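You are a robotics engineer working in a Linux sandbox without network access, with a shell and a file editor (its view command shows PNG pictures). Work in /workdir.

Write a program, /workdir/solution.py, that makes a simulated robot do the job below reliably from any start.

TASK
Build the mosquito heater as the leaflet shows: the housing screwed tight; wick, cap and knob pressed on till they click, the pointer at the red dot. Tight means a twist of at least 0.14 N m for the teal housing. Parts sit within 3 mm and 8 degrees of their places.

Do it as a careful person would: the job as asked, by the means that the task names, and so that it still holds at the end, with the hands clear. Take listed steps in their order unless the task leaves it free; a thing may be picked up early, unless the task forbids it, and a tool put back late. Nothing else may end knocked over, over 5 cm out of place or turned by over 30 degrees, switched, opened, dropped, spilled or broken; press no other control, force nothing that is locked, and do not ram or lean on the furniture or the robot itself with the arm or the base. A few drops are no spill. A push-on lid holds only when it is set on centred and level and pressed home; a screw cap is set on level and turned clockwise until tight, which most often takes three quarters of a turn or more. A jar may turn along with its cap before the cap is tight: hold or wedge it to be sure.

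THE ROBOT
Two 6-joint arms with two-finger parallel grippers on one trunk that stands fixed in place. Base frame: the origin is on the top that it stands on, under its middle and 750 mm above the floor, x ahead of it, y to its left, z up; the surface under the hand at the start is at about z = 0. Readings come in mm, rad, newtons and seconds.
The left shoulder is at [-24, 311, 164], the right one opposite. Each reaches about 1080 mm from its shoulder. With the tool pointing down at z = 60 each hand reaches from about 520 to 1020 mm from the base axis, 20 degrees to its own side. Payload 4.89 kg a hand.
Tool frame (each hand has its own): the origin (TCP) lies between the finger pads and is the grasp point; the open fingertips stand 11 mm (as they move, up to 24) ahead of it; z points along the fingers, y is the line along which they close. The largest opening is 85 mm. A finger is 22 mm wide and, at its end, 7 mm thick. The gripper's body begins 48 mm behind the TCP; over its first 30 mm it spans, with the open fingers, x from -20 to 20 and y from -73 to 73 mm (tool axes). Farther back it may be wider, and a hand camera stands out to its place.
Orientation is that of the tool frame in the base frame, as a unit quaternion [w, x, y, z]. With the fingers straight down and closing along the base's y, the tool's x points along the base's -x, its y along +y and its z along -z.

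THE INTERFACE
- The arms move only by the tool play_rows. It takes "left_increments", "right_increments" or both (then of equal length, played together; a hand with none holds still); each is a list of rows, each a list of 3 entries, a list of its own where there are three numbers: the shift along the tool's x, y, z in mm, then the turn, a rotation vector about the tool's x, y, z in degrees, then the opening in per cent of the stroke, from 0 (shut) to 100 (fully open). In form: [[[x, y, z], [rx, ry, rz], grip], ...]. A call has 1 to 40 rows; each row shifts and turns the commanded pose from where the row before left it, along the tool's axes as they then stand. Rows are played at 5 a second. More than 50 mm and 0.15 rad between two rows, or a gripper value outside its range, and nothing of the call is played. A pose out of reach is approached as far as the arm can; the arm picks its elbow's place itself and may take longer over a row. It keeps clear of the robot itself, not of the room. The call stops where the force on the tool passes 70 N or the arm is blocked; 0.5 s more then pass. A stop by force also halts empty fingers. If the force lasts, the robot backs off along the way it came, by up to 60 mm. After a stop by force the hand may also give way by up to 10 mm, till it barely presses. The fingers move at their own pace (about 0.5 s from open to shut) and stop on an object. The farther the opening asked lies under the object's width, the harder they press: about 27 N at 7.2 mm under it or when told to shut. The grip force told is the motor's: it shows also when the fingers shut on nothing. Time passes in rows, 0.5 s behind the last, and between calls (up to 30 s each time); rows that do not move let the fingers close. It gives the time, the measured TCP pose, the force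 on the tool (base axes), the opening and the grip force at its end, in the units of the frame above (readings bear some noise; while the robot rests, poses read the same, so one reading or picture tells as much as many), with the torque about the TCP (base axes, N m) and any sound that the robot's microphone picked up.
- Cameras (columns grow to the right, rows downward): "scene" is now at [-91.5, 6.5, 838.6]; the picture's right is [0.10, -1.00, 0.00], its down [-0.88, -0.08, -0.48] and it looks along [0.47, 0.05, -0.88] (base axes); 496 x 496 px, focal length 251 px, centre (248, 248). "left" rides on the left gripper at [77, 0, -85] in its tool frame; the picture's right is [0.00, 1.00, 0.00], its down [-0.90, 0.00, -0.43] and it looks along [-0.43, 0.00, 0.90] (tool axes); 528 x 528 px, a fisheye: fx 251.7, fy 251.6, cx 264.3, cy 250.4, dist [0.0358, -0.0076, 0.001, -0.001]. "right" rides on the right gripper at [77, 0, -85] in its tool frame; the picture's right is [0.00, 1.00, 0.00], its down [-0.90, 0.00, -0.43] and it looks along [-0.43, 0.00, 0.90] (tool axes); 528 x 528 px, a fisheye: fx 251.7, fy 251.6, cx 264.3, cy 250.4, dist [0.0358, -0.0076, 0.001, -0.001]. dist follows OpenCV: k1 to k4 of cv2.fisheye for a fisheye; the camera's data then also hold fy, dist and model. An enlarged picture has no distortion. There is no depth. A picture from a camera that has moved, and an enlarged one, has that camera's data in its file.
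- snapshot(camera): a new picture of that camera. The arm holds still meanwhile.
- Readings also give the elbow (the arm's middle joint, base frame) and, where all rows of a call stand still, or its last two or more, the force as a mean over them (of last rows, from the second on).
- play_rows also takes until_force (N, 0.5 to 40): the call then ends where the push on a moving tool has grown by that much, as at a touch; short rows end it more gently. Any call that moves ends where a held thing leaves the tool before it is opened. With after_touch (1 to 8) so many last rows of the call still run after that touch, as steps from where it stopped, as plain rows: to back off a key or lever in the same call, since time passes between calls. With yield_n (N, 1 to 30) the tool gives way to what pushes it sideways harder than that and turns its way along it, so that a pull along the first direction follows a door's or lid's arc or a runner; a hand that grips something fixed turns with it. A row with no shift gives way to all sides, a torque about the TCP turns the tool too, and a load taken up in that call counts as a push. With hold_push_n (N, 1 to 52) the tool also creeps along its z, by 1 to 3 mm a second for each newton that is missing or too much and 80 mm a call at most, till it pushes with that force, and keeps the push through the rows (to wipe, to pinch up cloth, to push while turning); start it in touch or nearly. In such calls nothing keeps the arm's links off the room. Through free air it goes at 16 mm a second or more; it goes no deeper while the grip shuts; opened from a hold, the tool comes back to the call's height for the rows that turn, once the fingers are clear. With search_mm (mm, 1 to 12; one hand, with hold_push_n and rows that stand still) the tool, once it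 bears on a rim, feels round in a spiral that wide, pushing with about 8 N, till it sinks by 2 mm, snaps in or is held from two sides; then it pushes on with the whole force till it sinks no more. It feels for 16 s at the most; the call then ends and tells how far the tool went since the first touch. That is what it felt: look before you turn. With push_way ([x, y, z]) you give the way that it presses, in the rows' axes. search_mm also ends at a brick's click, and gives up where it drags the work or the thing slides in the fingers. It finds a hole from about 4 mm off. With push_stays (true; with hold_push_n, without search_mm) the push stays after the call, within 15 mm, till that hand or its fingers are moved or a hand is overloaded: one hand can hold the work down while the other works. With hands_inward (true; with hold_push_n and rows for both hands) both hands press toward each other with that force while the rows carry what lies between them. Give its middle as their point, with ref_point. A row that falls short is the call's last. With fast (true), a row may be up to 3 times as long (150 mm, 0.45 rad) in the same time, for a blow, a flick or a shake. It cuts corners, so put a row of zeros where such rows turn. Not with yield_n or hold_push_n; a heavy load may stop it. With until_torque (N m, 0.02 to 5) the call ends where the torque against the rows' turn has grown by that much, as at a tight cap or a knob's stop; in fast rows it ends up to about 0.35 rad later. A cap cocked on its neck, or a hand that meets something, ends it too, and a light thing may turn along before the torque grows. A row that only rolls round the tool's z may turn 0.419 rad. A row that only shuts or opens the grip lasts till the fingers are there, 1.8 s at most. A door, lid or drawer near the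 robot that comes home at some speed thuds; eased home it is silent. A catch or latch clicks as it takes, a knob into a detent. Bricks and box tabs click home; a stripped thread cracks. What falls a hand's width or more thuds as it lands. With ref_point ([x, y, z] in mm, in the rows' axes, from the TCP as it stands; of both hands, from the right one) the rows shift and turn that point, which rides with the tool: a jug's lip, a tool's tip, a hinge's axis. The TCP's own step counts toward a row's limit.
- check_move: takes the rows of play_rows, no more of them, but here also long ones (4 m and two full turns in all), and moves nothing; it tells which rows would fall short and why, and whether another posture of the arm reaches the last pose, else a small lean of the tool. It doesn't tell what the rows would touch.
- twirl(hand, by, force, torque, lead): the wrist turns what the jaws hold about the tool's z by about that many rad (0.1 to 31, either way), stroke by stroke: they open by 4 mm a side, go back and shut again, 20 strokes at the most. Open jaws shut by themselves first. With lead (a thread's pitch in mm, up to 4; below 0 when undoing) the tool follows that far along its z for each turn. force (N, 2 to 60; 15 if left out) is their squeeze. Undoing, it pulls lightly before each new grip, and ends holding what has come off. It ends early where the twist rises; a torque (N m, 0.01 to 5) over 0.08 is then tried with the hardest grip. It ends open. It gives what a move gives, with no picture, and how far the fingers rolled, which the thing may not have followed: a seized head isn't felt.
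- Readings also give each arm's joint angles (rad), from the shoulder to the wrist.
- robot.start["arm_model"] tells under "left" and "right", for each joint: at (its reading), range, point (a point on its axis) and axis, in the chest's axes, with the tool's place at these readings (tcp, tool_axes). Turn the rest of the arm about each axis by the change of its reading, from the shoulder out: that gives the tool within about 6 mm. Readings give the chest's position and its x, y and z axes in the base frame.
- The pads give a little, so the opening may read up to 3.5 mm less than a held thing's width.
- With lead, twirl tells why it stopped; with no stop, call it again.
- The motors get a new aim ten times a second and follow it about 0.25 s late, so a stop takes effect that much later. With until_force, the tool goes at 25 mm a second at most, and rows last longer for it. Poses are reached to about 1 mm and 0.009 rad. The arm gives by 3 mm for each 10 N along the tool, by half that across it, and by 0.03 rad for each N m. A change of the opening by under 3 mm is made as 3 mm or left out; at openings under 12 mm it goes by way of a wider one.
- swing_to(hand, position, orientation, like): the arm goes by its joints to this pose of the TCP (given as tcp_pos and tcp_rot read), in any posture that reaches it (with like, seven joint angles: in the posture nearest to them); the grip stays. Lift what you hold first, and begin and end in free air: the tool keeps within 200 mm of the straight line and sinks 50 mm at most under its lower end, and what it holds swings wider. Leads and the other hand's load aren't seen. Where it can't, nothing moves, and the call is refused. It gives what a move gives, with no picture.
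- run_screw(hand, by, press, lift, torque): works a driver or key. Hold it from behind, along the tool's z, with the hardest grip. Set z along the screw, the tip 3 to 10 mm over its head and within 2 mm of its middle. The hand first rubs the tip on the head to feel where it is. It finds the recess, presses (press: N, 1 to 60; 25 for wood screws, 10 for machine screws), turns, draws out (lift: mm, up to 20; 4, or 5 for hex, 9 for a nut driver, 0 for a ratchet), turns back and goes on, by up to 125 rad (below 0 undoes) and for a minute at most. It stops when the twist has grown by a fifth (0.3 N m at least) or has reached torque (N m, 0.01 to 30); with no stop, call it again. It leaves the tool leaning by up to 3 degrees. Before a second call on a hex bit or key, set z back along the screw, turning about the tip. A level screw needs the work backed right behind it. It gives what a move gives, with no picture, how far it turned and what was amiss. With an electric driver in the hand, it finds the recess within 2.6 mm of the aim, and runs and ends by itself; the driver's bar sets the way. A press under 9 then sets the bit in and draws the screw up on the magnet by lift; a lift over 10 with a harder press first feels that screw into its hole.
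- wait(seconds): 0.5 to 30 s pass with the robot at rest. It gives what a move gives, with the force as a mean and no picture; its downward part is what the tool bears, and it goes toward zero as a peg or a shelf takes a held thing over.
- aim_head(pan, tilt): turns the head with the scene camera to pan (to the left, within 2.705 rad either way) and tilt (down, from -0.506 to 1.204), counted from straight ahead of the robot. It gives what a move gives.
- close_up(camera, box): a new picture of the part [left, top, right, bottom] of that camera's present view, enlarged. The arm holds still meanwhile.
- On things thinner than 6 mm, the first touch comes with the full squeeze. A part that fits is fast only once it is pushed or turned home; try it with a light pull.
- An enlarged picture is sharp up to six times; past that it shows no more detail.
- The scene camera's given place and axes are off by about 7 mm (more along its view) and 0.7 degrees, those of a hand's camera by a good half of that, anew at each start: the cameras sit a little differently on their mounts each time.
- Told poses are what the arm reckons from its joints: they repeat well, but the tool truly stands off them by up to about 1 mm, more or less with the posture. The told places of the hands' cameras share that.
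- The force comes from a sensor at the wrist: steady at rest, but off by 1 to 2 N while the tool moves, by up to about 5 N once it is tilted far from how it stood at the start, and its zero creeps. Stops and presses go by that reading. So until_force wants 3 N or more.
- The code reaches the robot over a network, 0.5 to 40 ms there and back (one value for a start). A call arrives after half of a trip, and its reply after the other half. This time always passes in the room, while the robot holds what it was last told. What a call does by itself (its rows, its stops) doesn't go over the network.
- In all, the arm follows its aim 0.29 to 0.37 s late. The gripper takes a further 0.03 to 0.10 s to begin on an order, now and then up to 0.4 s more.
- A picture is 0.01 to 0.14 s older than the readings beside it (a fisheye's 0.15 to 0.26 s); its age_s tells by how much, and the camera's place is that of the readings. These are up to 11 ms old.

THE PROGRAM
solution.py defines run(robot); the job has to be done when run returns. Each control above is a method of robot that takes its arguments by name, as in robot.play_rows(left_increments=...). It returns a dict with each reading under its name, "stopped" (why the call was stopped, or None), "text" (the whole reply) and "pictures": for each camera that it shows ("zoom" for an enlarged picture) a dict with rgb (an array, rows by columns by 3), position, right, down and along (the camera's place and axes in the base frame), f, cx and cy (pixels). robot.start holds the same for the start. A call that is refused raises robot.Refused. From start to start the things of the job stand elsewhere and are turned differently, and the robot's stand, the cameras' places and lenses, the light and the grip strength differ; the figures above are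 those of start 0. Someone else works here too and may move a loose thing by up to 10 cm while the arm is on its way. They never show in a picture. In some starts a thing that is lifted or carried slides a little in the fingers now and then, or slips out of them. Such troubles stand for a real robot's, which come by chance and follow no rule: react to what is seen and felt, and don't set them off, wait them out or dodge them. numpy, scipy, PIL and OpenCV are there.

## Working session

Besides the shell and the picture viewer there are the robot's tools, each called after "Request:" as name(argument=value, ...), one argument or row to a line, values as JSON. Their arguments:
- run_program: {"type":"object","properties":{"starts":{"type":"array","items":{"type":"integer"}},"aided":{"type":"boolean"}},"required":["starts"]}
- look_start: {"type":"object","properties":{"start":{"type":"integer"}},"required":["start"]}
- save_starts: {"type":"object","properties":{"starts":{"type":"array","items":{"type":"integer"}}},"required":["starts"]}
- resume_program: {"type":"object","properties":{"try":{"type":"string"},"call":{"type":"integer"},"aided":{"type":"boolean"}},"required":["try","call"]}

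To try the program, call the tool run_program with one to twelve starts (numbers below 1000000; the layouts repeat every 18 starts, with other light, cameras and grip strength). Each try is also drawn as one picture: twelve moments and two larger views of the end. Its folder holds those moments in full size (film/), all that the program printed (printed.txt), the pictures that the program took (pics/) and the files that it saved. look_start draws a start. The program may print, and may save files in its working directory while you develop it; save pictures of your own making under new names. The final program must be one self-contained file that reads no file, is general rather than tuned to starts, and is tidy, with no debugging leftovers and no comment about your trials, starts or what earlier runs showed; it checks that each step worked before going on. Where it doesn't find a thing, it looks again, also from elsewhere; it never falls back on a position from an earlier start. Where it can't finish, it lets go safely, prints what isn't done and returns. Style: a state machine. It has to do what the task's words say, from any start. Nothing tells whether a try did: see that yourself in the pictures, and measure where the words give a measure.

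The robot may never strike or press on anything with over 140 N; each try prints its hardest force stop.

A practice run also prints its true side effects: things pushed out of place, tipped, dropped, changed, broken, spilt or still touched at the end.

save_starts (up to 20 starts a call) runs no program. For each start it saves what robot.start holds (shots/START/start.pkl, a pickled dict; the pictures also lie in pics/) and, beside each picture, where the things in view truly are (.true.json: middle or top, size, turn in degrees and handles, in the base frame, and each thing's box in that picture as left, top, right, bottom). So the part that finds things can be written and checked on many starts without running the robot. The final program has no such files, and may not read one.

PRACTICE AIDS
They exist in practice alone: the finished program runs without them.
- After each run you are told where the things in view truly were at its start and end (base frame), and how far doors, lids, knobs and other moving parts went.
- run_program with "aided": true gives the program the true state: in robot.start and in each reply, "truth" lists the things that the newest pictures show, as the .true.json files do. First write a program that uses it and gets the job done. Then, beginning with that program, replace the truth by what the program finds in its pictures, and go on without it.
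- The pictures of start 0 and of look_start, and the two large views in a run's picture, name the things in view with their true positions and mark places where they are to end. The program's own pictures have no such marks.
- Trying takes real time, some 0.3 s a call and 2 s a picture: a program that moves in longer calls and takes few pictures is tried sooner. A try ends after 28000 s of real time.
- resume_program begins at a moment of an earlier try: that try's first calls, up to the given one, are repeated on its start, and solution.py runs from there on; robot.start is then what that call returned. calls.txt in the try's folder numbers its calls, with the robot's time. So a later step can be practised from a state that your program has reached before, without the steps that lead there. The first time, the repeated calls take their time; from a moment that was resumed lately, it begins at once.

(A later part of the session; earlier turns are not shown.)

```bash
cd /workdir && sed -n 330,760p solution.py
```

```text
    bearing, distance = np.arctan2(eyes[:, 1], eyes[:, 0]), np.hypot(eyes[:, 0], eyes[:, 1])
    for (_, radius, low, high), side in itertools.product(shape.tubes, (-1, 1)):
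        angle = (bearing + side * np.arccos(radius / np.maximum(distance, radius)))[:, None]
        z = np.linspace(low, high, int(density * (high - low) / 5) + 2, dtype=np.float32)[1:-1]
        flank = np.stack(np.broadcast_arrays(radius * np.cos(angle), radius * np.sin(angle), z), -1)
        points.append(flank)
        tangents.append(np.broadcast_to(Z, flank.shape))
    points, tangents = np.concatenate(points, 1), np.concatenate(tangents, 1)
    edges = points, tangents, ~hidden_by(shape.tubes, points, eyes[:, None])
    if shape.shoulder:
        edges = [np.concatenate(pair, 1) for pair in zip(edges, shoulder_outline(shape, eyes, density))]
    return edges


def drawn(view, poses, points, tangents):
    """Pixels and edge normals of outline points."""
    pixels = view.project(to_world(poses, points))
    along = unit(view.project(to_world(poses, points + 0.1 * tangents)) - pixels)
    return pixels, along[..., ::-1] * (1, -1)


def weighed(poses, normals, visible):
    """Edge directions at twice their angle, and the weights of the outline's points.

    A lying shape's short sides count as much as its long ones, or any two parallel edges would pass for it.
    """
    nx, ny = np.moveaxis(normals, -1, 0)
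    directions, count = np.stack([nx * nx - ny * ny, 2 * nx * ny], -1), visible.sum(-1, keepdims=True) + 1e-6
    main = (np.abs(poses[..., 2, 2:3]) < 0.5) * (directions * visible[..., None]).sum(-2) / count
    weights = visible * (1 - (directions * main[..., None, :]).sum(-1))
    return directions, weights * count / (weights.sum(-1, keepdims=True) + 1e-6)


def likeness(view, shape, poses, blur):
    """How well the picture's edges, blurred by so many pixels, follow the outline at each pose."""
    scores = []
    for batch in np.array_split(poses, len(poses) // 1500 + 1):
        points, tangents, visible = outline(shape, batch, view.eye)
        pixels, normals = drawn(view, batch, points, tangents)
        directions, weights = weighed(batch, normals, visible)
        seen = weights * view.sample(view.free, pixels)
        match = (view.sample(view.edges(blur), pixels) * directions).sum(-1)
        scores.append((match * seen).sum(1) / (0.7 * seen.sum(1) + 0.3 * visible.sum(1) + 1))
    return np.concatenate(scores)


def colour_share(view, shape, poses):
    """Share of a round shape's surface that shows its colour, for each pose."""
    points = np.array([((inner + 3 * outer) / 4 * np.cos(a), (inner + 3 * outer) / 4 * np.sin(a), z)
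                       for inner, outer, low, high in shape.tubes
                       for z in (0.7 * low + 0.3 * high, high - 1) for a in np.arange(5) * 0.4 * np.pi])
    return view.shows(shape.colour, to_world(poses, points)).mean(1)


@dataclass
class Freedom:
    """The ways in which a pose may vary, each counted in mm."""
    shifts: tuple
    turns: tuple = ()
    pivot: tuple = (0, 0, 0)    # in the thing's frame
    lever: float = 30.0         # turns count as the travel at this distance

    def __len__(self):
        return len(self.shifts) + len(self.turns)

    def vary(self, frame, amounts):
        amounts, count = np.atleast_2d(amounts), len(self.shifts)
        turn = Rotation.from_rotvec(
            amounts[:, count:] @ np.reshape(self.turns, (-1, 3)) / self.lever).as_matrix() @ frame[:3, :3]
        pivot = frame[:3, :3] @ self.pivot + frame[:3, 3]
        return pose(pivot + amounts[:, :count] @ np.array(self.shifts) - turn @ self.pivot, turn)

    def around(self, frame, spans, step):
        return self.vary(frame, grid(*(step * np.arange(-(s // step), s // step + 1) for s in spans)))


@dataclass
class Fit:
    """A pose found in a picture, with the edge points that bear it out."""
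    frame: np.ndarray
    score: float = 0.0      # likeness at the finest scale
    support: float = 0.0    # share of the outline that lies on an edge
    points: np.ndarray = None
    pixels: np.ndarray = None
    normals: np.ndarray = None

    @property
    def evidence(self):
        """Grows with the length of outline that matches, so that unlike poses can be compared."""
        return (self.score - 0.2) * len(self.points) / self.support if self.support else -np.inf

    def convinces(self, score=0.33, support=0.65):
        return self.score >= score and self.support >= support

    def misses(self, view, frame):
        """Distance in pixels of each edge point from its outline at this pose."""
        return ((view.project(to_world(frame, self.points)) - self.pixels) * self.normals).sum(-1)


def nearest_edges(view, shape, frame, window):
    """Pair the outline with the edges within a window (pixels) of it."""
    points, tangents, visible = (v[0] for v in outline(shape, frame[None], view.eye, 2.0))
    pixels, normals = drawn(view, frame, points, tangents)
    seen = visible & (view.sample(view.free, pixels) > 0.9)
    weights = weighed(frame, normals, visible)[1][seen]
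    points, pixels, normals = points[seen], pixels[seen], normals[seen]
    if len(points) < 12:
        return Fit(frame, 0, 0, points, pixels, normals)
    offsets = 0.5 * np.arange(-int(2 * window) - 3, int(2 * window) + 4)
    across = pixels[:, None] + offsets[:, None] * normals[:, None]
    sideways = (normals[:, ::-1] * (1, -1))[:, None]
    smooth = cv2.GaussianBlur(view.tone, (0, 0), 0.8)
    profile = np.mean([view.sample(smooth, across + s * sideways) for s in (-2, -1, 0, 1, 2)], 0)
    slope = np.linalg.norm(profile[:, 2:] - profile[:, :-2], axis=-1)
    before, here, after, offsets = slope[:, :-2], slope[:, 1:-1], slope[:, 2:], offsets[2:-2]
    peaks = (here >= before) & (here > after) & (here > 0.12)
    best = np.arange(len(here)), (peaks * np.sqrt(here) * np.exp(-(offsets / window) ** 2)).argmax(1)
    bend = np.minimum(before[best] - 2 * here[best] + after[best], -1e-6)
    offset = offsets[best[1]] + 0.25 * (before[best] - after[best]) / bend
    found = peaks[best]
    return Fit(frame, 0, weights[found].sum() / max(weights.sum(), 0.3 * visible.sum()), points[found],
               (pixels + offset[:, None] * normals)[found], normals[found])


def polish(view, shape, frame, freedom):
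    """Draw a nearly right pose onto the picture's edges."""
    scale = view.scale(frame[:3, 3])
    for window in (0.7, 0.5, 0.35, 0.35):
        fit = nearest_edges(view, shape, frame, max(window * scale, 1.2))
        if len(fit.points) < 12:
            return Fit(frame)
        miss = fit.misses(view, frame) / scale
        slopes = (fit.misses(view, freedom.vary(frame, 0.01 * np.eye(len(freedom)))) / scale - miss) / 0.01
        weighted = slopes / (1 + (miss / max(0.15, 0.5 / scale)) ** 2)
        step = np.linalg.solve(weighted @ slopes.T + 0.02 * np.eye(len(freedom)), -weighted @ miss)
        frame = freedom.vary(frame, step)[0]
    fit.frame, fit.score = frame, float(likeness(view, shape, frame[None], 0.25 * scale)[0])
    return fit


def best_of(fits):
    """Of the fits that score about the best, the one with the most evidence."""
    top = max(fit.score for fit in fits)
    return max((fit for fit in fits if fit.score >= top - 0.05), key=lambda fit: fit.evidence)


def best_fit(view, shape, poses, freedom, step, keep=8):
    """Search coarse to fine, from poses that lie about one step apart."""
    if not len(poses):
        return Fit(pose())
    scale = view.scale(poses[:, :3, 3].mean(0))
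    neighbours = grid(*[(-1, 0, 1)] * len(freedom))
    while True:
        scores = likeness(view, shape, poses, 0.5 * step * scale)
        ranked = poses[np.argsort(-scores)[:50 * keep]]
        if step * scale < 0.8 or step < 0.3:
            return best_of([polish(view, shape, frame, freedom) for frame in ranked[:2]])
        kept = []
        while len(ranked) and len(kept) < keep:
            kept.append(ranked[0])
            gap = np.abs((ranked - ranked[0]) * (freedom.lever, freedom.lever, freedom.lever, 1))
            ranked = ranked[gap.max((1, 2)) > 0.9 * step]
        step *= 0.6
        poses = np.concatenate([freedom.vary(frame, step * neighbours) for frame in kept])


def rough_fits(view, shape, poses, freedom, step, count):
    """The best fits at so many different places, the most telling first."""
    scores = likeness(view, shape, poses, 0.5 * step * view.scale(poses[:, :3, 3].mean(0)))
    ranked, fits = poses[np.argsort(-scores)], []
    while len(ranked) and len(fits) < count:
        middles = point_of(ranked, shape.middle)
        near = apart(middles, middles[0]) < 15
        fits.append(best_fit(view, shape, ranked[near][:100], freedom, step, keep=4))
        ranked = ranked[~near]
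    return sorted(fits, key=lambda fit: -fit.score * fit.support)


def places_near(middle, radius, step):
    """Points on the table's top around a middle."""
    span = np.arange(-radius, radius + step / 2, step)
    places = grid(span, span, [0.0])
    return places[apart(places, 0 * X) <= radius] + (*middle[:2], 0)


DEPTH_STRIDE = 4    # a shift along the line of sight shows so much less than one across it
FLAT, UPRIGHT = Freedom((X, Y)), Freedom((X, Y, Z))
FOOT_FREEDOM = Freedom((X, Y), (Z,), FOOT_MIDDLE, 40)


def find_foot(view, shape, near, radius, calibrated):
    """Look for the foot, starting from its red dot. An uncalibrated camera sees it at a wrong height."""
    poses, turns = [], about(Z, np.arange(0, 360, 2))
    for z in [0] if calibrated else range(-24, 25, 8):
        dots = places_near(near, radius, 2) + (DECK + z) * Z
        for dot in dots[view.shows("red", dots) > 0.5]:
            if view.shows("grey", dot + turns[::20] @ (6 * X)).mean() > 0.6:
                poses.extend(pose(dot - turns @ RED_DOT, turns))
    freedom = FOOT_FREEDOM if calibrated else replace(FOOT_FREEDOM, shifts=UPRIGHT.shifts)
    return best_fit(view, shape, np.array(poses), freedom, 2)


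def find_tray(view, near):
    places = places_near(near, 110, 4)
    floor = grid([-50, 0, 50], [-50, 0, 50], [TRAY_FLOOR])
    places = places[view.shows("grey", places[:, None] + floor).mean(1) > 0.5]
    poses = pose(places[:, None], about(Z, np.arange(-45, 45, 3))).reshape(-1, 4, 4)
    return best_fit(view, TRAY, poses, Freedom((X, Y), (Z,), lever=TRAY_HALF), 4)


def find_leaflet(view, near):
    poses = pose(places_near(near, 120, 5)[:, None], about(Z, np.arange(-16, 17, 2))).reshape(-1, 4, 4)
    edge = grid([0], np.linspace(-0.9, 0.9, 9) * LEAFLET_HALF, [0])
    paper, table = (np.median(view.warmth(to_world(poses, edge + x * X)), 1) for x in (12, -12))
    contrast = table - paper
    return best_fit(view, LEAFLET, poses[contrast >= 0.4 * contrast.max()],
                    Freedom((X, Y), (Z,), lever=0.7 * LEAFLET_HALF), 5)


def find_clutter(view, near, radius, step):
    """Places on the table where edges show that it isn't bare."""
    places = places_near(near, radius, 3)
    edged = (np.linalg.norm(view.edges(2), axis=-1) > 0.6) * cv2.erode(view.free, np.ones((45, 45)))
    return np.unique(step * np.round(places[view.sample(edged, view.project(places)) > 0.5] / step), axis=0)


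def resting(shape, places, way):
    """Poses of a round shape that rests in one of the three ways with its middle over the places."""
    turns = about(Z, np.arange(0, 360, 150 / shape.reach) if way == LYING else [0]) @ about(Y, way)
    lift = shape.radius if way == LYING else shape.height / 2
    return pose(places[:, None] + lift * Z - turns @ shape.middle, turns).reshape(-1, 4, 4)


def with_pointer(view, fit, freedom):
    """A knob's fit turned so that its x lies along the white pointer; void where there is none."""
    frames = fit.frame @ pose(turn=about(Z, np.arange(360)))
    scores = likeness(view, POINTER, frames, 0.5 * view.scale(fit.frame[:3, 3]))
    rivals = np.roll(scores, -scores.argmax())[35:-35]
    if scores.max() < max(0.2, 1.5 * rivals.max()):
        return Fit(fit.frame)
    frame = frames[scores.argmax()]
    return polish(view, POINTED_KNOB, frame, replace(freedom, turns=(*freedom.turns, frame[:3, 2])))


def is_part(part, fit, surely=False):
    """The wick is thin and dark, so its edges are fainter than those of the other parts."""
    if surely:
        upright_wick = part is WICK and lean(fit.frame) < 1 and fit.convinces(0.33, 0.62)
        return upright_wick or fit.convinces(0.47, 0.84) or fit.convinces(0.4, 0.92)
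    return fit.convinces(0.24, 0.55) if part is WICK else fit.convinces()


def tilting(shape, frame):
    return Freedom((X, Y, Z), tuple(frame[:3, :2].T), shape.middle, shape.reach)


def fit_loose(view, part, guess, spans):
    """A loose part's pose within spans (x, y, z) of a guess; it may lean on something.

    With no span in z it keeps the guess's height, unless the picture speaks against that.
    """
    shape, poses = part.shape, UPRIGHT.around(guess, spans, 1.5)
    fit, freedom = best_fit(view, shape, poses, UPRIGHT, 1.5), UPRIGHT
    doubt = max(2.5, 0.014 * np.linalg.norm(guess[:3, 3] - view.eye))
    if not spans[2]:
        level = best_fit(view, shape, poses, FLAT, 1.5)
        if abs((fit.frame - guess)[2, 3]) < doubt or fit.score < level.score + 0.03:
            fit, freedom = level, FLAT
    on_end = not 1 < lean(guess) < 179
    if not (on_end and is_part(part, fit, surely=True)):
        free = tilting(shape, guess)
        leaning = best_fit(view, shape, poses, free, 2.5, keep=4)
        if leaning.score > fit.score + (0.08 if on_end else 0):
            fit, freedom = leaning, free
    top_shows = unit(view.eye - fit.frame[:3, 3]) @ fit.frame[:3, 2] > 0.45
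    return with_pointer(view, fit, freedom) if part is KNOB and top_shows else fit


def identify(view, part, guess):
    """Fit what may be the part either way round and, failing that, propped up on something."""
    shape = part.shape

    def either_way(frame):
        return best_of([fit_loose(view, part, way, (3, 3, 0))
                        for way in (frame, frame @ pose(2 * shape.middle, about(Y, 180)))
                        if lean(way) < max(shape.ways) + 45])

    fit, free = either_way(guess), tilting(shape, guess)
    if is_part(part, fit, surely=True) or fit.score < 0.25:
        return fit
    poses = free.around(guess, (3, 3, 3, 1.3 * shape.radius, 1.3 * shape.radius), 2.5)
    propped = either_way(best_fit(view, shape, poses, free, 2.5).frame)
    return propped if is_part(part, propped, surely=True) else fit


def fit_gripped(view, part, guess, pads):
    """A part's pose between the pads. It counts as slid only where the picture calls for that."""
    x, y, z = pads[:3, :3].T
    pointed = part is KNOB and guess[:3, 2] @ z < -0.85
    shape = POINTED_KNOB if pointed else part.shape
    swivel = Freedom((x, y), (y,), to_local(guess, pads[:3, 3]), shape.reach)
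    ray = unit(point_of(guess, shape.middle) - view.eye)
    slide = Freedom((np.cross(y, ray), y, DEPTH_STRIDE * ray))
    both = Freedom(slide.shifts, (y,), shape.middle, shape.reach)
    step, ranked = 0.5 + shape.reach / 40, []
    for freedom, spans, handicap in ((swivel, None, 0), (slide, (14, 0, 4), 0.02),
                                     (swivel, (0, 0, 0.7 * shape.reach), 0.03),
                                     (both, (18, 0, 5, 0.6 * shape.reach), 0.05)):
        fit = (best_fit(view, shape, freedom.around(guess, spans, step), freedom, step) if spans
               else polish(view, shape, guess, freedom))
        fit = with_pointer(view, fit, freedom) if pointed else fit
        shift = point_of(fit.frame, swivel.pivot) - pads[:3, 3]
        across, deep = abs(shift @ slide.shifts[0]), abs(shift @ ray)
        handicap += 0.05 * (not spans and abs(shift @ x) > 0.7) + 0.1 * (deep > 0.7 + 3 * across)
        ranked.append((fit.score * fit.support - handicap - shift @ shift / 5000, fit))
    return max(ranked, key=lambda entry: entry[0])[1]


# ---------------------------------------------------------------- the arms
# A stance is (x, y, z, yaw, pitch) of the tool. Yaw is the heading of the
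# camera's side; a positive pitch leans the wrist toward that side.

STROKE = 85.0
SPARE = 14.0    # the fingers open so much wider than a part
PAD_HALF, PAD_LENGTH = 11.0, 37.5
FINGERS_DOWN = np.diag([1.0, -1.0, -1.0])
UP, YAW = np.eye(5)[2:4]


def tool_pose(stance):
    stance = np.asarray(stance, float)
    flat = stance.reshape(-1, 5)
    frames = pose(flat[:, :3], about(Z, flat[:, 3]) @ about(Y, flat[:, 4]) @ FINGERS_DOWN)
    return frames.reshape(stance.shape[:-1] + (4, 4))


def stances_for(point, targets, yaws, pitches):
    """Stances that bring a point of the tool's frame to the targets."""
    stances = np.stack(np.broadcast_arrays(*np.transpose(targets), yaws, pitches), -1).astype(float)
    stances[..., :3] -= tool_pose(stances)[..., :3, :3] @ point
    return stances


def between(stances, step, turn=7.5):
    """Stances along a route, at most one step and one turn apart, without the first."""
    out = []
    for a, b in zip(stances, stances[1:]):
        gap = np.subtract(b, a)
        count = int(max(np.linalg.norm(gap[:3]) / step, np.linalg.norm(gap[3:]) / turn)) + 1
        out.extend(np.linspace(a, b, count + 1)[1:])
    return np.array(out)


def alike(stances, stance, pitch_apart):
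    return (np.abs(stances - stance) < (45, 45, 45, 40, pitch_apart)).all(-1)


def tip_reach(opening):
    """How far the fingertips stand ahead of the TCP; the fingers swing on links."""
    return np.sqrt(57.15 ** 2 - (opening / 2 - 5.4) ** 2) - 32.7


def pad_middle(opening):
    return (tip_reach(opening) - PAD_HALF) * Z


def pad_reach(angle):
    """How far a pad's rounded end reaches from its middle, at an angle to the finger."""
    return 4 + 7 * (abs(np.cos(np.radians(angle))) + abs(np.sin(np.radians(angle))))


def righting_pitch(held):
    """The tool's pitch at which a held part is upright."""
    return float(np.degrees(np.arctan2(-held[0, 2], -held[2, 2])))


def by_ends(held):
    """Whether a part is held with its axis from pad to pad."""
    return abs(held[1, 2]) > 0.7


def width_held(part, held):
    return part.shape.height if by_ends(held) else part.width


def hand_balls(opening):
    """The gripper, its camera and the wrist as balls (x, y, z, radius) in the tool frame."""
    tip, inner = tip_reach(opening), opening / 2
    finger = [(x, inner + 3.5, tip - z, 3.5) for x in (-7.5, 0, 7.5) for z in (3.5, 10, 18, 26, 34)]
    finger += [(x, inner + 9, tip - z, 5) for x in (-5, 5) for z in (11, 20, 30)]
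    finger += [(x, inner + 14, tip - 41, 7) for x in (-7, 7)]
    low, high = np.array([inner + 25, tip - 50]), np.array([55.5 + 0.75 * opening ** 0.5, -63 - opening / 3.6])
    finger += [(x, *(low + t * (high - low)), 7) for x in (-8, 0, 8) for t in np.linspace(0, 1, 6)]
    finger += [(x, inner + 7, tip - 44, 7) for x in (-13, 13)]
    body = [(0, y, -68, 21) for y in (-22, 0, 22)] + [(0, 0, z, 41) for z in range(-120, -200, -18)]
    body += [(0, 0, z, 47) for z in (-205, -230, -255)]
    body += [(80, 0, -97, 21), (56, 0, -110, 14), (-40, -8, -100, 23), (-40, 8, -100, 23)]
    return np.array(finger + [(x, -y, z, r) for x, y, z, r in finger] + body, float)


def working_hand(width, spare=SPARE):
    """The hand's balls both open round a part and shut on it."""
    return np.unique(np.vstack([hand_balls(min(width + spare, STROKE)), hand_balls(width)]), axis=0)


def part_balls(part, frame):
    """A part as balls of no radius."""
    return np.pad(to_world(frame, part.shape.skin()), ((0, 0), (0, 1)))


class Arm:
    SHOULDER_HEIGHT, UPPER_ARM, FOREARM = 164.0, 425.0, 392.0
    WRIST, WRIST_LINK, WRIST_OFFSET = 242.0, 100.0, 134.0
    GIVE = 0.3      # mm for each newton along the tool
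    NEAREST = 245.0     # that the wrist can come to the arm's base

    def __init__(self, robot, name, readings):
        self.robot, self.name, self.readings = robot, name, readings
        self.side = 1 if name == "left" else -1
        self.base = np.array(robot.start["arm_model"][name]["point"][0][:2])
        self.yard = np.r_[self.base + (285, -70 * self.side), 0]    # where it has room to take a part anew
        self.bias = np.zeros(3)                         # of the told position, against the camera's
        self.aim, self.aim_known = self.frame, True     # the pose that the rows have asked for
        self.opening = min(self.width, STROKE)
        self.lens = robot.start["pictures"][name]
        self.camera = np.linalg.inv(self.frame) @ View(self.lens, pose()).told
        self.mount, self.calibrated = pose(), False
        self.clicked = False

    def read(self, what):
        return np.array(self.readings[f"{self.name}_{what}"], float)
```

```bash
cd /workdir && sed -n 760,1250p solution.py
```

```text
        return np.array(self.readings[f"{self.name}_{what}"], float)

    @property
    def frame(self):
        turn = Rotation.from_quat(np.roll(self.read("tcp_rot"), -1))
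        return pose(self.read("tcp_pos") + self.bias, turn.as_matrix())

    @property
    def width(self):
        return float(self.read("grip_width"))

    @property
    def twist(self):
        """Torque against a clockwise turn."""
        return float(self.read("ft_torque")[2])

    @property
    def stance(self):
        frame = self.aim
        pitch = np.degrees(np.arctan2(-frame[2, 0], -frame[2, 2]))
        return self.unwound(np.array([*frame[:3, 3], heading(frame[:3, 1]) + 90, pitch]))

    def wrist(self, stances):
        return point_of(tool_pose(stances), -self.WRIST * Z)

    def bearing(self, stances):
        """Heading of the plane in which the arm bends."""
        out = self.wrist(stances)[..., :2] - self.base
        sine = np.minimum(self.WRIST_OFFSET / np.linalg.norm(out, axis=-1), 1)
        return np.degrees(np.arctan2(out[..., 1], out[..., 0]) + self.side * np.arcsin(sine))

    def roll(self, stances):
        """Roughly the last joint's angle from the middle of its range."""
        return stances[..., 3] - self.bearing(stances) - 180 * self.side

    def unwound(self, stances):
        """The same poses with the yaw that the last joint can reach."""
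        roll = self.roll(stances)
        return stances + np.multiply.outer(wrapped(roll) - roll, YAW)

    def might_reach(self, stances):
        return (np.abs(self.roll(stances)) < 165) & (apart(self.wrist(stances), self.base) > self.NEAREST)

    def balls(self, stances, carried):
        """Centres and radii of the balls that ride on the tool, and of those on wrist and forearm."""
        frames, plane = tool_pose(stances), about(Z, self.bearing(stances))
        ahead, normal = plane[..., 0], plane[..., 1]
        joint = self.wrist(stances) + self.WRIST_LINK * unit(np.cross(normal, frames[..., :3, 2]))
        links = [joint + self.side * t * normal for t in (-15, 30, 80, self.WRIST_OFFSET)]
        out, up = apart(links[-1], self.base), links[-1][..., 2] - self.SHOULDER_HEIGHT
        span = np.hypot(out, up)
        cosine = (self.FOREARM ** 2 + span ** 2 - self.UPPER_ARM ** 2) / (2 * self.FOREARM * span)
        slope = (np.arccos(np.clip(cosine, -1, 1)) - np.arctan2(up, out))[..., None]
        links += [links[-1] + t * (np.sin(slope) * Z - np.cos(slope) * ahead) for t in (55, 110, 165, 220)]
        return (np.concatenate([to_world(frames, carried[:, :3]), np.stack(links, -2)], -2),
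                np.concatenate([carried[:, 3], [50] * len(links)]))

    def _rows(self, frames):
        steps = np.linalg.inv(np.concatenate([self.aim[None], frames[:-1]])) @ frames
        turns = Rotation.from_matrix(steps[:, :3, :3]).as_rotvec(degrees=True)
        return {f"{self.name}_increments": [[step[:3, 3].tolist(), turn.tolist(), 100 * self.opening / STROKE]
                                            for step, turn in zip(steps, turns)]}

    def reaches(self, route):
        """Whether the arm can follow the route without meeting the robot or a joint's end."""
        for coarse in (1, 2, 4):
            stances = between([self.stance, *route], 90 * coarse, 30 * coarse)
            if len(stances) <= 40:
                break
        return "fall short" not in self.robot.check_move(**self._rows(tool_pose(stances)))["text"]

    def play(self, frames, **options):
        """Pass through the poses. Returns why the arm stopped early, or None."""
        for first in range(0, len(frames), 40):
            batch = frames[first:first + 40]
            reply = self.robot.play_rows(**self._rows(batch), **options)
            self.readings.update(reply)
            self._track(batch[-1], reply["stopped"] or "search_mm" in options, "hold_push_n" in options)
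            self.clicked |= any("heard" in line and ("snap" in line or "click" in line)
                                for line in reply["text"].splitlines())
            if reply["stopped"]:
                return reply["stopped"]
        return None

    def _track(self, goal, diverted, pushed):
        """Update the aim. The joints stick a little, so one reading corrects it only in part."""
        actual, force = self.frame, self.read("ft_force")
        loaded = np.linalg.norm(force) > 7
        if pushed:
            self.aim = actual if diverted else shifted(goal, (actual - goal)[2, 3] * Z)
            self.aim, self.aim_known = shifted(self.aim, -self.GIVE * force[2] * Z), False
        elif diverted or np.linalg.norm((goal - actual)[:3, 3]) > (12 if loaded else 4):
            self.aim, self.aim_known = actual, False
        elif loaded:
            self.aim = goal
        else:
            travel = np.linalg.norm((goal - self.aim)[:3, 3])
            share = min(0.1 + np.sqrt(travel) / 25, 0.8) if self.aim_known else 1.0
            error = Rotation.from_matrix(actual[:3, :3] @ goal[:3, :3].T).as_rotvec()
            turn = Rotation.from_rotvec(error * (share / 2 if self.aim_known else 1)).as_matrix()
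            self.aim = pose(goal[:3, 3] + share * (actual - goal)[:3, 3], turn @ goal[:3, :3])
            self.aim_known = True

    def move(self, *route, step=30, turn=7.5, **options):
        """Follow a route and come to rest at its end. A sideways lean, left by a stop, is taken out first."""
        level = tool_pose(self.stance)
        skew = Rotation.from_matrix(level[:3, :3].T @ self.aim[:3, :3]).as_rotvec(degrees=True)
        righting = [level @ pose(turn=about(unit(skew), angle)) for angle in np.arange(0, np.linalg.norm(skew) - 1, 5)]
        stances = between([self.stance, *route, route[-1], route[-1]], step, turn)
        return self.play(np.array([*righting[::-1], *tool_pose(stances)]), **options)

    def stay(self, rows, **options):
        return self.play(np.array([self.aim] * rows), **options)

    def grip(self, opening):
        self.opening = float(np.clip(opening, 0, STROKE))
        self.stay(3)

    def press(self, force, **options):
        """Push straight down."""
        self.stay(4, hold_push_n=force, push_way=(-self.aim[2, :3]).tolist(), **options)

    def ease(self):
        """Take back a downward push."""
        slack = (self.frame - self.aim)[2, 3]
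        if slack > 0.8:
            self.move(self.stance + slack * UP)

    def look(self, point, radius):
        """An enlarged picture of what lies within a radius of a point."""
        lens, size = self.lens, self.lens["rgb"].shape[0]
        ray = to_local(self.frame @ self.camera @ self.mount, point)
        angle = np.arctan2(np.hypot(*ray[:2]), ray[2])
        angle *= 1 + sum(k * angle ** (2 * i + 2) for i, k in enumerate(lens["dist"]))
        half = int(np.clip(lens["f"] * np.arctan(radius / np.linalg.norm(ray)), size / 12, size / 3.4))
        middle = np.array([lens["cx"], lens["cy"]]) + lens["f"] * angle * unit(ray[:2])
        u, v = (int(c) for c in np.clip(middle, half, size - half))
        reply = self.robot.close_up(camera=self.name, box=[u - half, v - half, u + half, v + half])
        return View(reply["pictures"]["zoom"], self.mount)

    def tool_in(self, view):
        """The tool's pose when a picture was taken."""
        return view.told @ np.linalg.inv(self.camera)

    def block_fingers(self, view, front_only=False):
        """Leave the fingers out of a picture; only their front half can hide a gripped part."""
        inner, tip, tool = self.width / 2, tip_reach(self.width), self.tool_in(view)
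        depth = np.array([-0.1 if front_only else -1, 1])
        for side in (-1, 1):
            view.block(to_world(tool, grid(12 * depth, side * np.array([inner - 0.7, inner + 13]),
                                           [tip + 0.5, tip - PAD_LENGTH])))
            view.block(to_world(tool, grid(19 * depth, side * np.array([inner, inner + 33]),
                                           [tip - PAD_LENGTH, tip - 60])))

    def calibrate(self, sights):
        """Take the errors of camera mount and position reading from (tool pose, view, fit) of the foot.

        Returns the foot's pose, or None where the sights don't agree on one.
        """
        level, first = Freedom((X, Y), (Z,)), sights[0][2].frame

        def unpack(x):
            return (pose(x[:3], Rotation.from_rotvec(x[3:6], degrees=True).as_matrix()),
                    level.vary(shifted(first, -first[2, 3] * Z), x[6:])[0])

        def misses(x):
            mount, foot = unpack(x)
            for _, view, _ in sights:
                view.mount = mount
            return [fit.misses(view, foot) / view.scale(foot[:3, 3]) for _, view, fit in sights]

        best = least_squares(lambda x: np.concatenate([*misses(x), x[:3] / 100, x[3:6] / 2]),
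                             np.zeros(9), loss="soft_l1", f_scale=0.3).x
        if max(np.median(np.abs(miss)) for miss in misses(best)) > 0.45:
            return None
        self.mount, foot = unpack(best)
        offsets = np.linalg.lstsq(np.vstack([np.column_stack([tool[:3, :3], X, Y]) for tool, _, _ in sights]),
                                  np.concatenate([(view.told - tool)[:3, 3] for tool, view, _ in sights]),
                                  rcond=None)[0]
        turn = Rotation.from_matrix([tool[:3, :3].T @ view.told[:3, :3] for tool, view, _ in sights]).mean()
        self.camera, self.bias = pose(offsets[:3], turn.as_matrix()), np.append(offsets[3:], 0)
        self.aim, self.calibrated = shifted(self.aim, self.bias), True
        return foot


# ------------------------------------------------- what stands on the table

@dataclass
class Block:
    frame: np.ndarray
    half: tuple

    def distance(self, points):
        over = np.abs(to_local(self.frame, points)) - self.half
        return np.linalg.norm(np.maximum(over, 0), axis=-1) + np.minimum(over.max(-1), 0)


@dataclass
class Post:
    frame: np.ndarray
    radius: float
    low: float
    high: float

    def distance(self, points):
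        local = to_local(self.frame, points)
        out = np.hypot(local[..., 0], local[..., 1]) - self.radius
        up = np.maximum(self.low - local[..., 2], local[..., 2] - self.high)
        return np.hypot(np.maximum(out, 0), np.maximum(up, 0)) + np.minimum(np.maximum(out, up), 0)


def posts(shape, frame):
    return [Post(frame, outer + 1, low, high) for _, outer, low, high in shape.tubes]


def gaps(obstacles, centres, radii=0):
    """The least gap between sets of balls and each obstacle, which is a list of solids."""
    return np.stack([np.min([(solid.distance(centres) - radii).min(-1) for solid in obstacle], 0)
                     for obstacle in obstacles], -1)


def crowding(gap):
    """A cost that grows as the gaps to the obstacles narrow."""
    costs = np.maximum(15 - gap, 0) ** 2 + 200 * np.maximum(2 - gap, 0)
    return np.where(gap.min(-1) < 0.5, np.inf, costs.sum(-1))


ELBOW_ROOM = 64.0   # wanted around the heater's axis
MAX_SHIFT = 36.0    # of the foot, to get that room
CLUTTER_HEIGHT = 45.0   # taken for things of unknown shape


class Scene:
    """Where things were last seen."""

    def __init__(self, arms):
        mast = [Post(pose(), 58, 0, 46), Post(pose(), 50, 0, 88), Block(pose((-30, 0, 97.5)), (102, 27, 10)),
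                Block(pose((-11, 0, 100), about(Y, -13)), (26, 19, 800))]
        self.robot_body = [mast] + [[Post(pose((*arm.base, 0)), 80, 0, 235)] for arm in arms]
        self.leaflet = self.foot = None
        self.trays = {}         # by side
        self.holders = {}       # the wick's holder, in the frame of the tray on that side
        self.loose = {}         # by part
        self.clutter = []       # places around the arm's yard that aren't bare
        self.built = []
        self.mishaps = []       # stances in which the work on the present part went wrong

    def heater(self):
        """The foot's shape with the parts that are built on its collar."""
        shape = FOOT
        for part in self.built:
            if part is not KNOB:
                shape = shape.stacked(part.shape, part.seat)
        return shape

    def seat(self, part, height):
        """A part's pose over its place on the heater; for the knob, x points at the red dot."""
        return self.foot @ pose((SHAFT[0] if part is KNOB else 0, 0, height), about(Z, heading(RED_DOT - SHAFT)))

    def sits(self, part, frame, height, turn=7):
        """Whether a part is upright on its place, no higher than so; the knob also turned by no more than so."""
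        local = np.linalg.inv(self.seat(part, 0)) @ frame
        return (apart(local[:3, 3], 0 * X) < 4 and lean(local) < 6 and part.seat - 8 < local[2, 3] < height
                and (part is not KNOB or abs(heading(local[:3, 0])) < turn))

    def repeats(self, stances):
        """How often the work went wrong in about these stances."""
        return sum(alike(stances, mishap, 20) for mishap in self.mishaps)

    def obstacles(self, without=None):
        """Lists of solids; the first is the ground that the parts rest on."""
        found = [[Block(pose((0, 0, -50)), (2000, 2000, 50))], *self.robot_body]
        if self.leaflet is not None:
            found.append([Block(self.leaflet @ pose(turn=LEAFLET_LEAN) @ pose(100 * X),
                                (103, LEAFLET_HALF + 15, LEAFLET_LENGTH + 3))])
        for side, tray in self.trays.items():
            found[0].append(Block(tray, (TRAY_HALF, TRAY_HALF, TRAY_FLOOR)))
            found.append([Block(tray @ pose(t @ (TRAY_HALF - 2, 0, 0), t), (3, TRAY_HALF, TRAY_RIM))
                          for t in about(Z, [0, 90, 180, 270])])
            if side in self.holders:
                found.append([Post(tray @ self.holders[side], HOLDER_RADIUS, 0, HOLDER_TOP)])
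        if len(self.clutter):
            found.append([Post(pose(place), 10, 0, CLUTTER_HEIGHT) for place in self.clutter])
        if self.foot is not None and without is not COLLAR:
            found.append([Block(self.foot @ pose(FOOT_MIDDLE), FOOT_HALF + (1, 1, 0)),
                          *posts(self.heater(), self.foot)])
        return found + [posts(part.shape, frame) for part, frame in self.loose.items() if part is not without]

    def way_to_room(self):
        """The short shift of the foot that best lets the fingers circle the housing."""
        shifts, obstacles = places_near(0 * X, MAX_SHIFT, 4), self.obstacles(without=COLLAR)[1:]
        axis = to_world(self.foot, grid([0], [0], HOUSING.seat + HOUSING.tips + np.array([0, 30])))
        sole = to_world(self.foot, FOOT_MIDDLE + FOOT_HALF * grid(*[np.linspace(-1, 1, 9)] * 2, [-0.5]))
        room, clearance = (gaps(obstacles, points + shifts[:, None]).min(1) for points in (axis, sole))
        costs = apart(shifts, 0 * X) + 3 * np.maximum(ELBOW_ROOM - room, 0) + 50 * np.maximum(5 - clearance, 0)
        return shifts[costs.argmin()]

    def surface(self, places):
        """The places raised onto the tray or the heater where one stands there."""
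        places = places * (1, 1, 0)
        for tray in self.trays.values():
            places[np.abs(to_local(tray, places)[:, :2]).max(1) < TRAY_HALF, 2] = TRAY_FLOOR
        on_foot = to_local(self.foot, places)
        places[(np.abs(on_foot - FOOT_MIDDLE) < FOOT_HALF)[:, :2].all(1), 2] = DECK
        if HOUSING in self.built:
            places[apart(on_foot, 0 * X) < HOUSING.shape.radius, 2] = RING.seat
        return places

    def settled(self, part, frame, eye):
        """A lying part's pose, moved onto the ground along the line of sight, where a picture tells least."""
        skin, ray = to_world(frame, part.shape.skin()), point_of(frame, part.shape.middle) - eye
        gap = (skin - self.surface(skin))[skin[:, 2].argmin(), 2]
        doubtful = 20 < lean(frame) < 160 and abs(gap) < 1 + 0.02 * np.linalg.norm(ray)
        return shifted(frame, -gap * ray / ray[2]) if doubtful else frame

    def open_places(self, middle, radius, step):
        """Places around a middle where a loose part can lie."""
        places = self.surface(places_near(middle, radius, step))
        free = gaps(self.robot_body, places[:, None] + Z).min(1) > 3
        if self.leaflet is not None:
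            x, y, _ = to_local(self.leaflet, places).T
            free &= (x < -3) | (np.abs(y) > LEAFLET_HALF + np.minimum(x, 70))
        return places[free]

    def note(self, part, frame):
        """Remember a loose part; an upright wick that can't have been dropped tells where its holder is."""
        self.loose[part] = frame
        for side, tray in self.trays.items():
            place = to_local(tray, frame[:3, 3])
            if part is WICK and lean(frame) < 10 and np.abs(place[:2]).max() < TRAY_HALF \
                    and not (self.mishaps and side in self.holders):
                self.holders[side] = pose(place * (1, 1, 0))


# ------------------------------------------------------ choosing stances

MAX_PITCH = 62.0
SEEING_PITCH = (-35.0, 46.0)    # beyond these the hand hides the heater from its camera
ANY_PITCH, ASIDE = np.arange(-45, 46, 15), (0, -6, 6)
MAKESHIFT_COST, REGRASP_COST = 300.0, 1500.0


class Planner:
    """Stances, with their costs, in which one arm can take or leave one part."""

    def __init__(self, scene, arm, part):
        self.scene, self.arm, self.part = scene, arm, part
        self.obstacles = scene.obstacles(without=part)
        self.hand, self.skin = working_hand(part.width), part.shape.skin()

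    def costs(self, stances, hand=None):
        """For coming down into each stance and working the fingers there."""
        hand = self.hand if hand is None else hand
        gap = np.min([gaps(self.obstacles, *self.arm.balls(stances + z * UP, hand)) for z in (0, 12, 28, 50)], 0)
        yaw, pitch = np.abs(stances[:, 3:].T)
        costs = crowding(gap) + 0.1 * yaw + 3 * pitch + 0.05 * pitch ** 2 + 80 * self.scene.repeats(stances)
        return np.where(self.arm.might_reach(stances), costs, np.inf)

    def over_seat(self, held, yaws, height):
        """Stances that hold the part upright over its place. The knob's pointer sets the yaw itself."""
        seat, pitch = self.scene.seat(self.part, height), righting_pitch(held)
        if self.part is KNOB:
            pointer = (tool_pose((0, 0, 0, 0, pitch)) @ held)[:3, 0]
            yaws = np.full(np.shape(yaws), heading(seat[:3, 0]) - heading(pointer))
        return self.arm.unwound(stances_for(held[:3, 3], seat[:3, 3], yaws, pitch))

    def blinded(self, stances, held):
        """Whether the heater stands between the camera and the held knob."""
        tools = np.linalg.inv(self.scene.foot) @ tool_pose(stances)
        eyes = (tools @ self.arm.camera @ self.arm.mount)[..., None, :3, 3]
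        skin = to_world(tools @ held, 1.2 * self.skin)
        return (self.part is KNOB) & hidden_by(self.scene.heater().tubes, skin, eyes).any(-1)

    def placings(self, held):
        stances = self.over_seat(held, np.arange(0, 360, 360 if self.part is KNOB else 15), self.part.rest + 2)
        pitch = righting_pitch(held)
        least, most = (-25, 25) if self.part is KNOB else SEEING_PITCH
        steepness = 5 * max(pitch - 20, 0) if least < pitch < most and not by_ends(held) else np.inf
        return stances, self.costs(stances) + steepness + 200 * self.blinded(stances, held)

    def grasp_stance(self, frame, width, yaw, pitch, pad, aside=0, ground_gap=2):
        """The stance with the pads at a point, or over it where the ground is in the way."""
        lowest = to_world(frame, self.skin)[:, 2].min() + ground_gap + pad_reach(pitch)
        pad = pad + max(lowest - pad[2], 0) * Z + about(Z, yaw) @ (aside * X)
        return stances_for(pad_middle(width), pad, yaw, pitch)

    def deepest_hold(self, frame, yaw, pitch):
        """The point for the pads that is as far down the part as its place on the heater allows."""
        slant = righting_pitch(np.linalg.inv(tool_pose((0, 0, 0, yaw, pitch))) @ frame)
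        depth = self.part.tips + pad_reach(slant)
        return point_of(frame, (self.part.shape.height - depth if abs(slant) > 110 else depth) * Z)

    def firm_grasps(self, frame):
        if lean(frame) < 20:
            angles = grid(np.arange(0, 360, 15), [0, -8, 8, -16, 16])
        elif lean(frame) < 160:
            angles = grid(heading(frame[:3, 2]) + np.array([0, 180]), np.arange(-60, 61, 7.5))
        else:
            angles = grid(np.arange(0, 360, 15), [0, -32, 32, -45, 45])
        return self.arm.unwound(np.array([
            self.grasp_stance(frame, self.part.width, *angle, self.deepest_hold(frame, *angle))
            for angle in angles]))

    def shallow_grasps(self, frame):
        """With the fingertips or a corner of the pads, anywhere along the part."""
        width, tubes = self.part.width, self.part.shape.tubes
        if 20 < lean(frame) < 160:
            points = [point_of(frame, z * Z) for _, outer, low, high in tubes if abs(2 * outer - width) < 1
                      for z in np.linspace(low, high, 4)
                      if not any(tube[1] > outer + 1 and tube[2] - 14 < z < tube[3] + 14 for tube in tubes)]
            holds = [(*angle, point, 0, np.clip(width / 2 - 3, 2, 8)) for point in points
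                     for angle in grid(heading(frame[:3, 2]) + np.array([0, 180]), ANY_PITCH)]
        else:
            holds = [(*angle, self.deepest_hold(frame, *angle), aside, 8)
                     for *angle, aside in grid(np.arange(0, 360, 10), ANY_PITCH, ASIDE)]
        return self.arm.unwound(np.array([self.grasp_stance(frame, width, *hold) for hold in holds]))

    def end_grasps(self, frame):
        """With a pad on each end of a lying part."""
        shape = self.part.shape
        holds = [(*angle, point_of(frame, shape.middle) - (shape.radius - 4) * tool_pose((0, 0, 0, *angle))[:3, 2],
                  aside) for *angle, aside in grid(heading(frame[:3, 2]) + np.array([90, 270]), ANY_PITCH, ASIDE)]
        return self.arm.unwound(np.array([self.grasp_stance(frame, shape.height, *hold) for hold in holds]))

    def grasps(self, frame, makeshifts):
        """Kinds of grasp as (opening, stances, costs), the cheapest first.

        The makeshifts get a part out of a tight spot. The costs include what is
        needed after the grasp: a placing, or setting down and turning over.
        """
        part, placings, set_downs, plans = self.part, {}, {}, []
        kinds = [(self.firm_grasps(frame), part.width, SPARE, 0)]
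        if makeshifts:
            kinds.append((self.shallow_grasps(frame), part.width, SPARE / 2, MAKESHIFT_COST))
        if makeshifts and abs(lean(frame) - LYING) < 12:
            kinds.append((self.end_grasps(frame), part.shape.height, SPARE / 2, 2 * MAKESHIFT_COST))
        for stances, width, spare, handicap in kinds:
            costs = self.costs(stances, working_hand(width, spare)) + handicap
            for i in np.flatnonzero(np.isfinite(costs)):
                held = np.linalg.inv(tool_pose(stances[i])) @ frame
                slant = None if by_ends(held) else round(righting_pitch(held) / 4)
                hold = slant, to_local(held, pad_middle(width))[2] // 4, part is KNOB and stances[i, 3]
                if hold not in placings:
                    placings[hold] = self.placings(held)[1].min()
                if np.isinf(placings[hold]) and slant not in set_downs:
                    set_downs[slant] = self.set_downs(held)[1].min(initial=6 * REGRASP_COST)
                costs[i] += min(placings[hold], set_downs.get(slant, np.inf))
            if np.isfinite(costs).any():
                plans.append((width + spare, stances, costs))
        return sorted(plans, key=lambda plan: plan[2].min())

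    def set_downs(self, held):
        """Stances that leave the part in the arm's yard: as near upright as can be, and handy for the next grasp."""
        part, shape, slant, spot = self.part, self.part.shape, righting_pitch(held), self.arm.yard
        load, hand = part_balls(part, held), working_hand(width_held(part, held))
        options = [(np.zeros((0, 5)), [])]
        for way in (LYING,) if by_ends(held) else shape.ways:
            pitch = 0 if by_ends(held) else slant - np.copysign(way, slant)
            if abs(pitch) > MAX_PITCH:
                continue
            stances = self.arm.unwound(stances_for(point_of(held, shape.middle), spot, np.arange(0, 360, 15), pitch))
            centres, radii = self.arm.balls(stances[:1], np.vstack([load, hand]))
            stances += (3 - (centres[..., 2] - radii).min()) * UP
            frames = tool_pose(stances) @ held
            fall = to_world(frames[0], self.skin)[:, 2].min()
            costs = self.costs(stances, hand) + REGRASP_COST * (1 + (way / 90) ** 2 + fall / 20)
            if way == LYING:
                pads = point_of(frames, (part.tips + PAD_HALF) * Z) * (1, 1, 0) + 30 * Z
                next_grasps = stances_for(pad_middle(part.width), pads, heading(-frames[:, :3, 2]), -48)
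                costs += np.minimum(self.costs(self.arm.unwound(next_grasps)), REGRASP_COST)
            options.append((stances, costs))
        return tuple(np.concatenate(column) for column in zip(*options))

    def lift(self, frame):
        """How far the part must rise to be clear of what it stands in."""
        skin = to_world(frame, self.skin)
        return next((z for z in range(20, 120, 10) if gaps(self.obstacles, skin + z * Z).min() > 6), 20)


# ------------------------------------------------------- the state machine

class State(Enum):
    CHANGE_ARM = auto()
    CALIBRATE = auto()
    SURVEY = auto()
    MAKE_ROOM = auto()
    FIND = auto()
    APPROACH = auto()
    GRASP = auto()
    CARRY = auto()
    SET_DOWN = auto()
```

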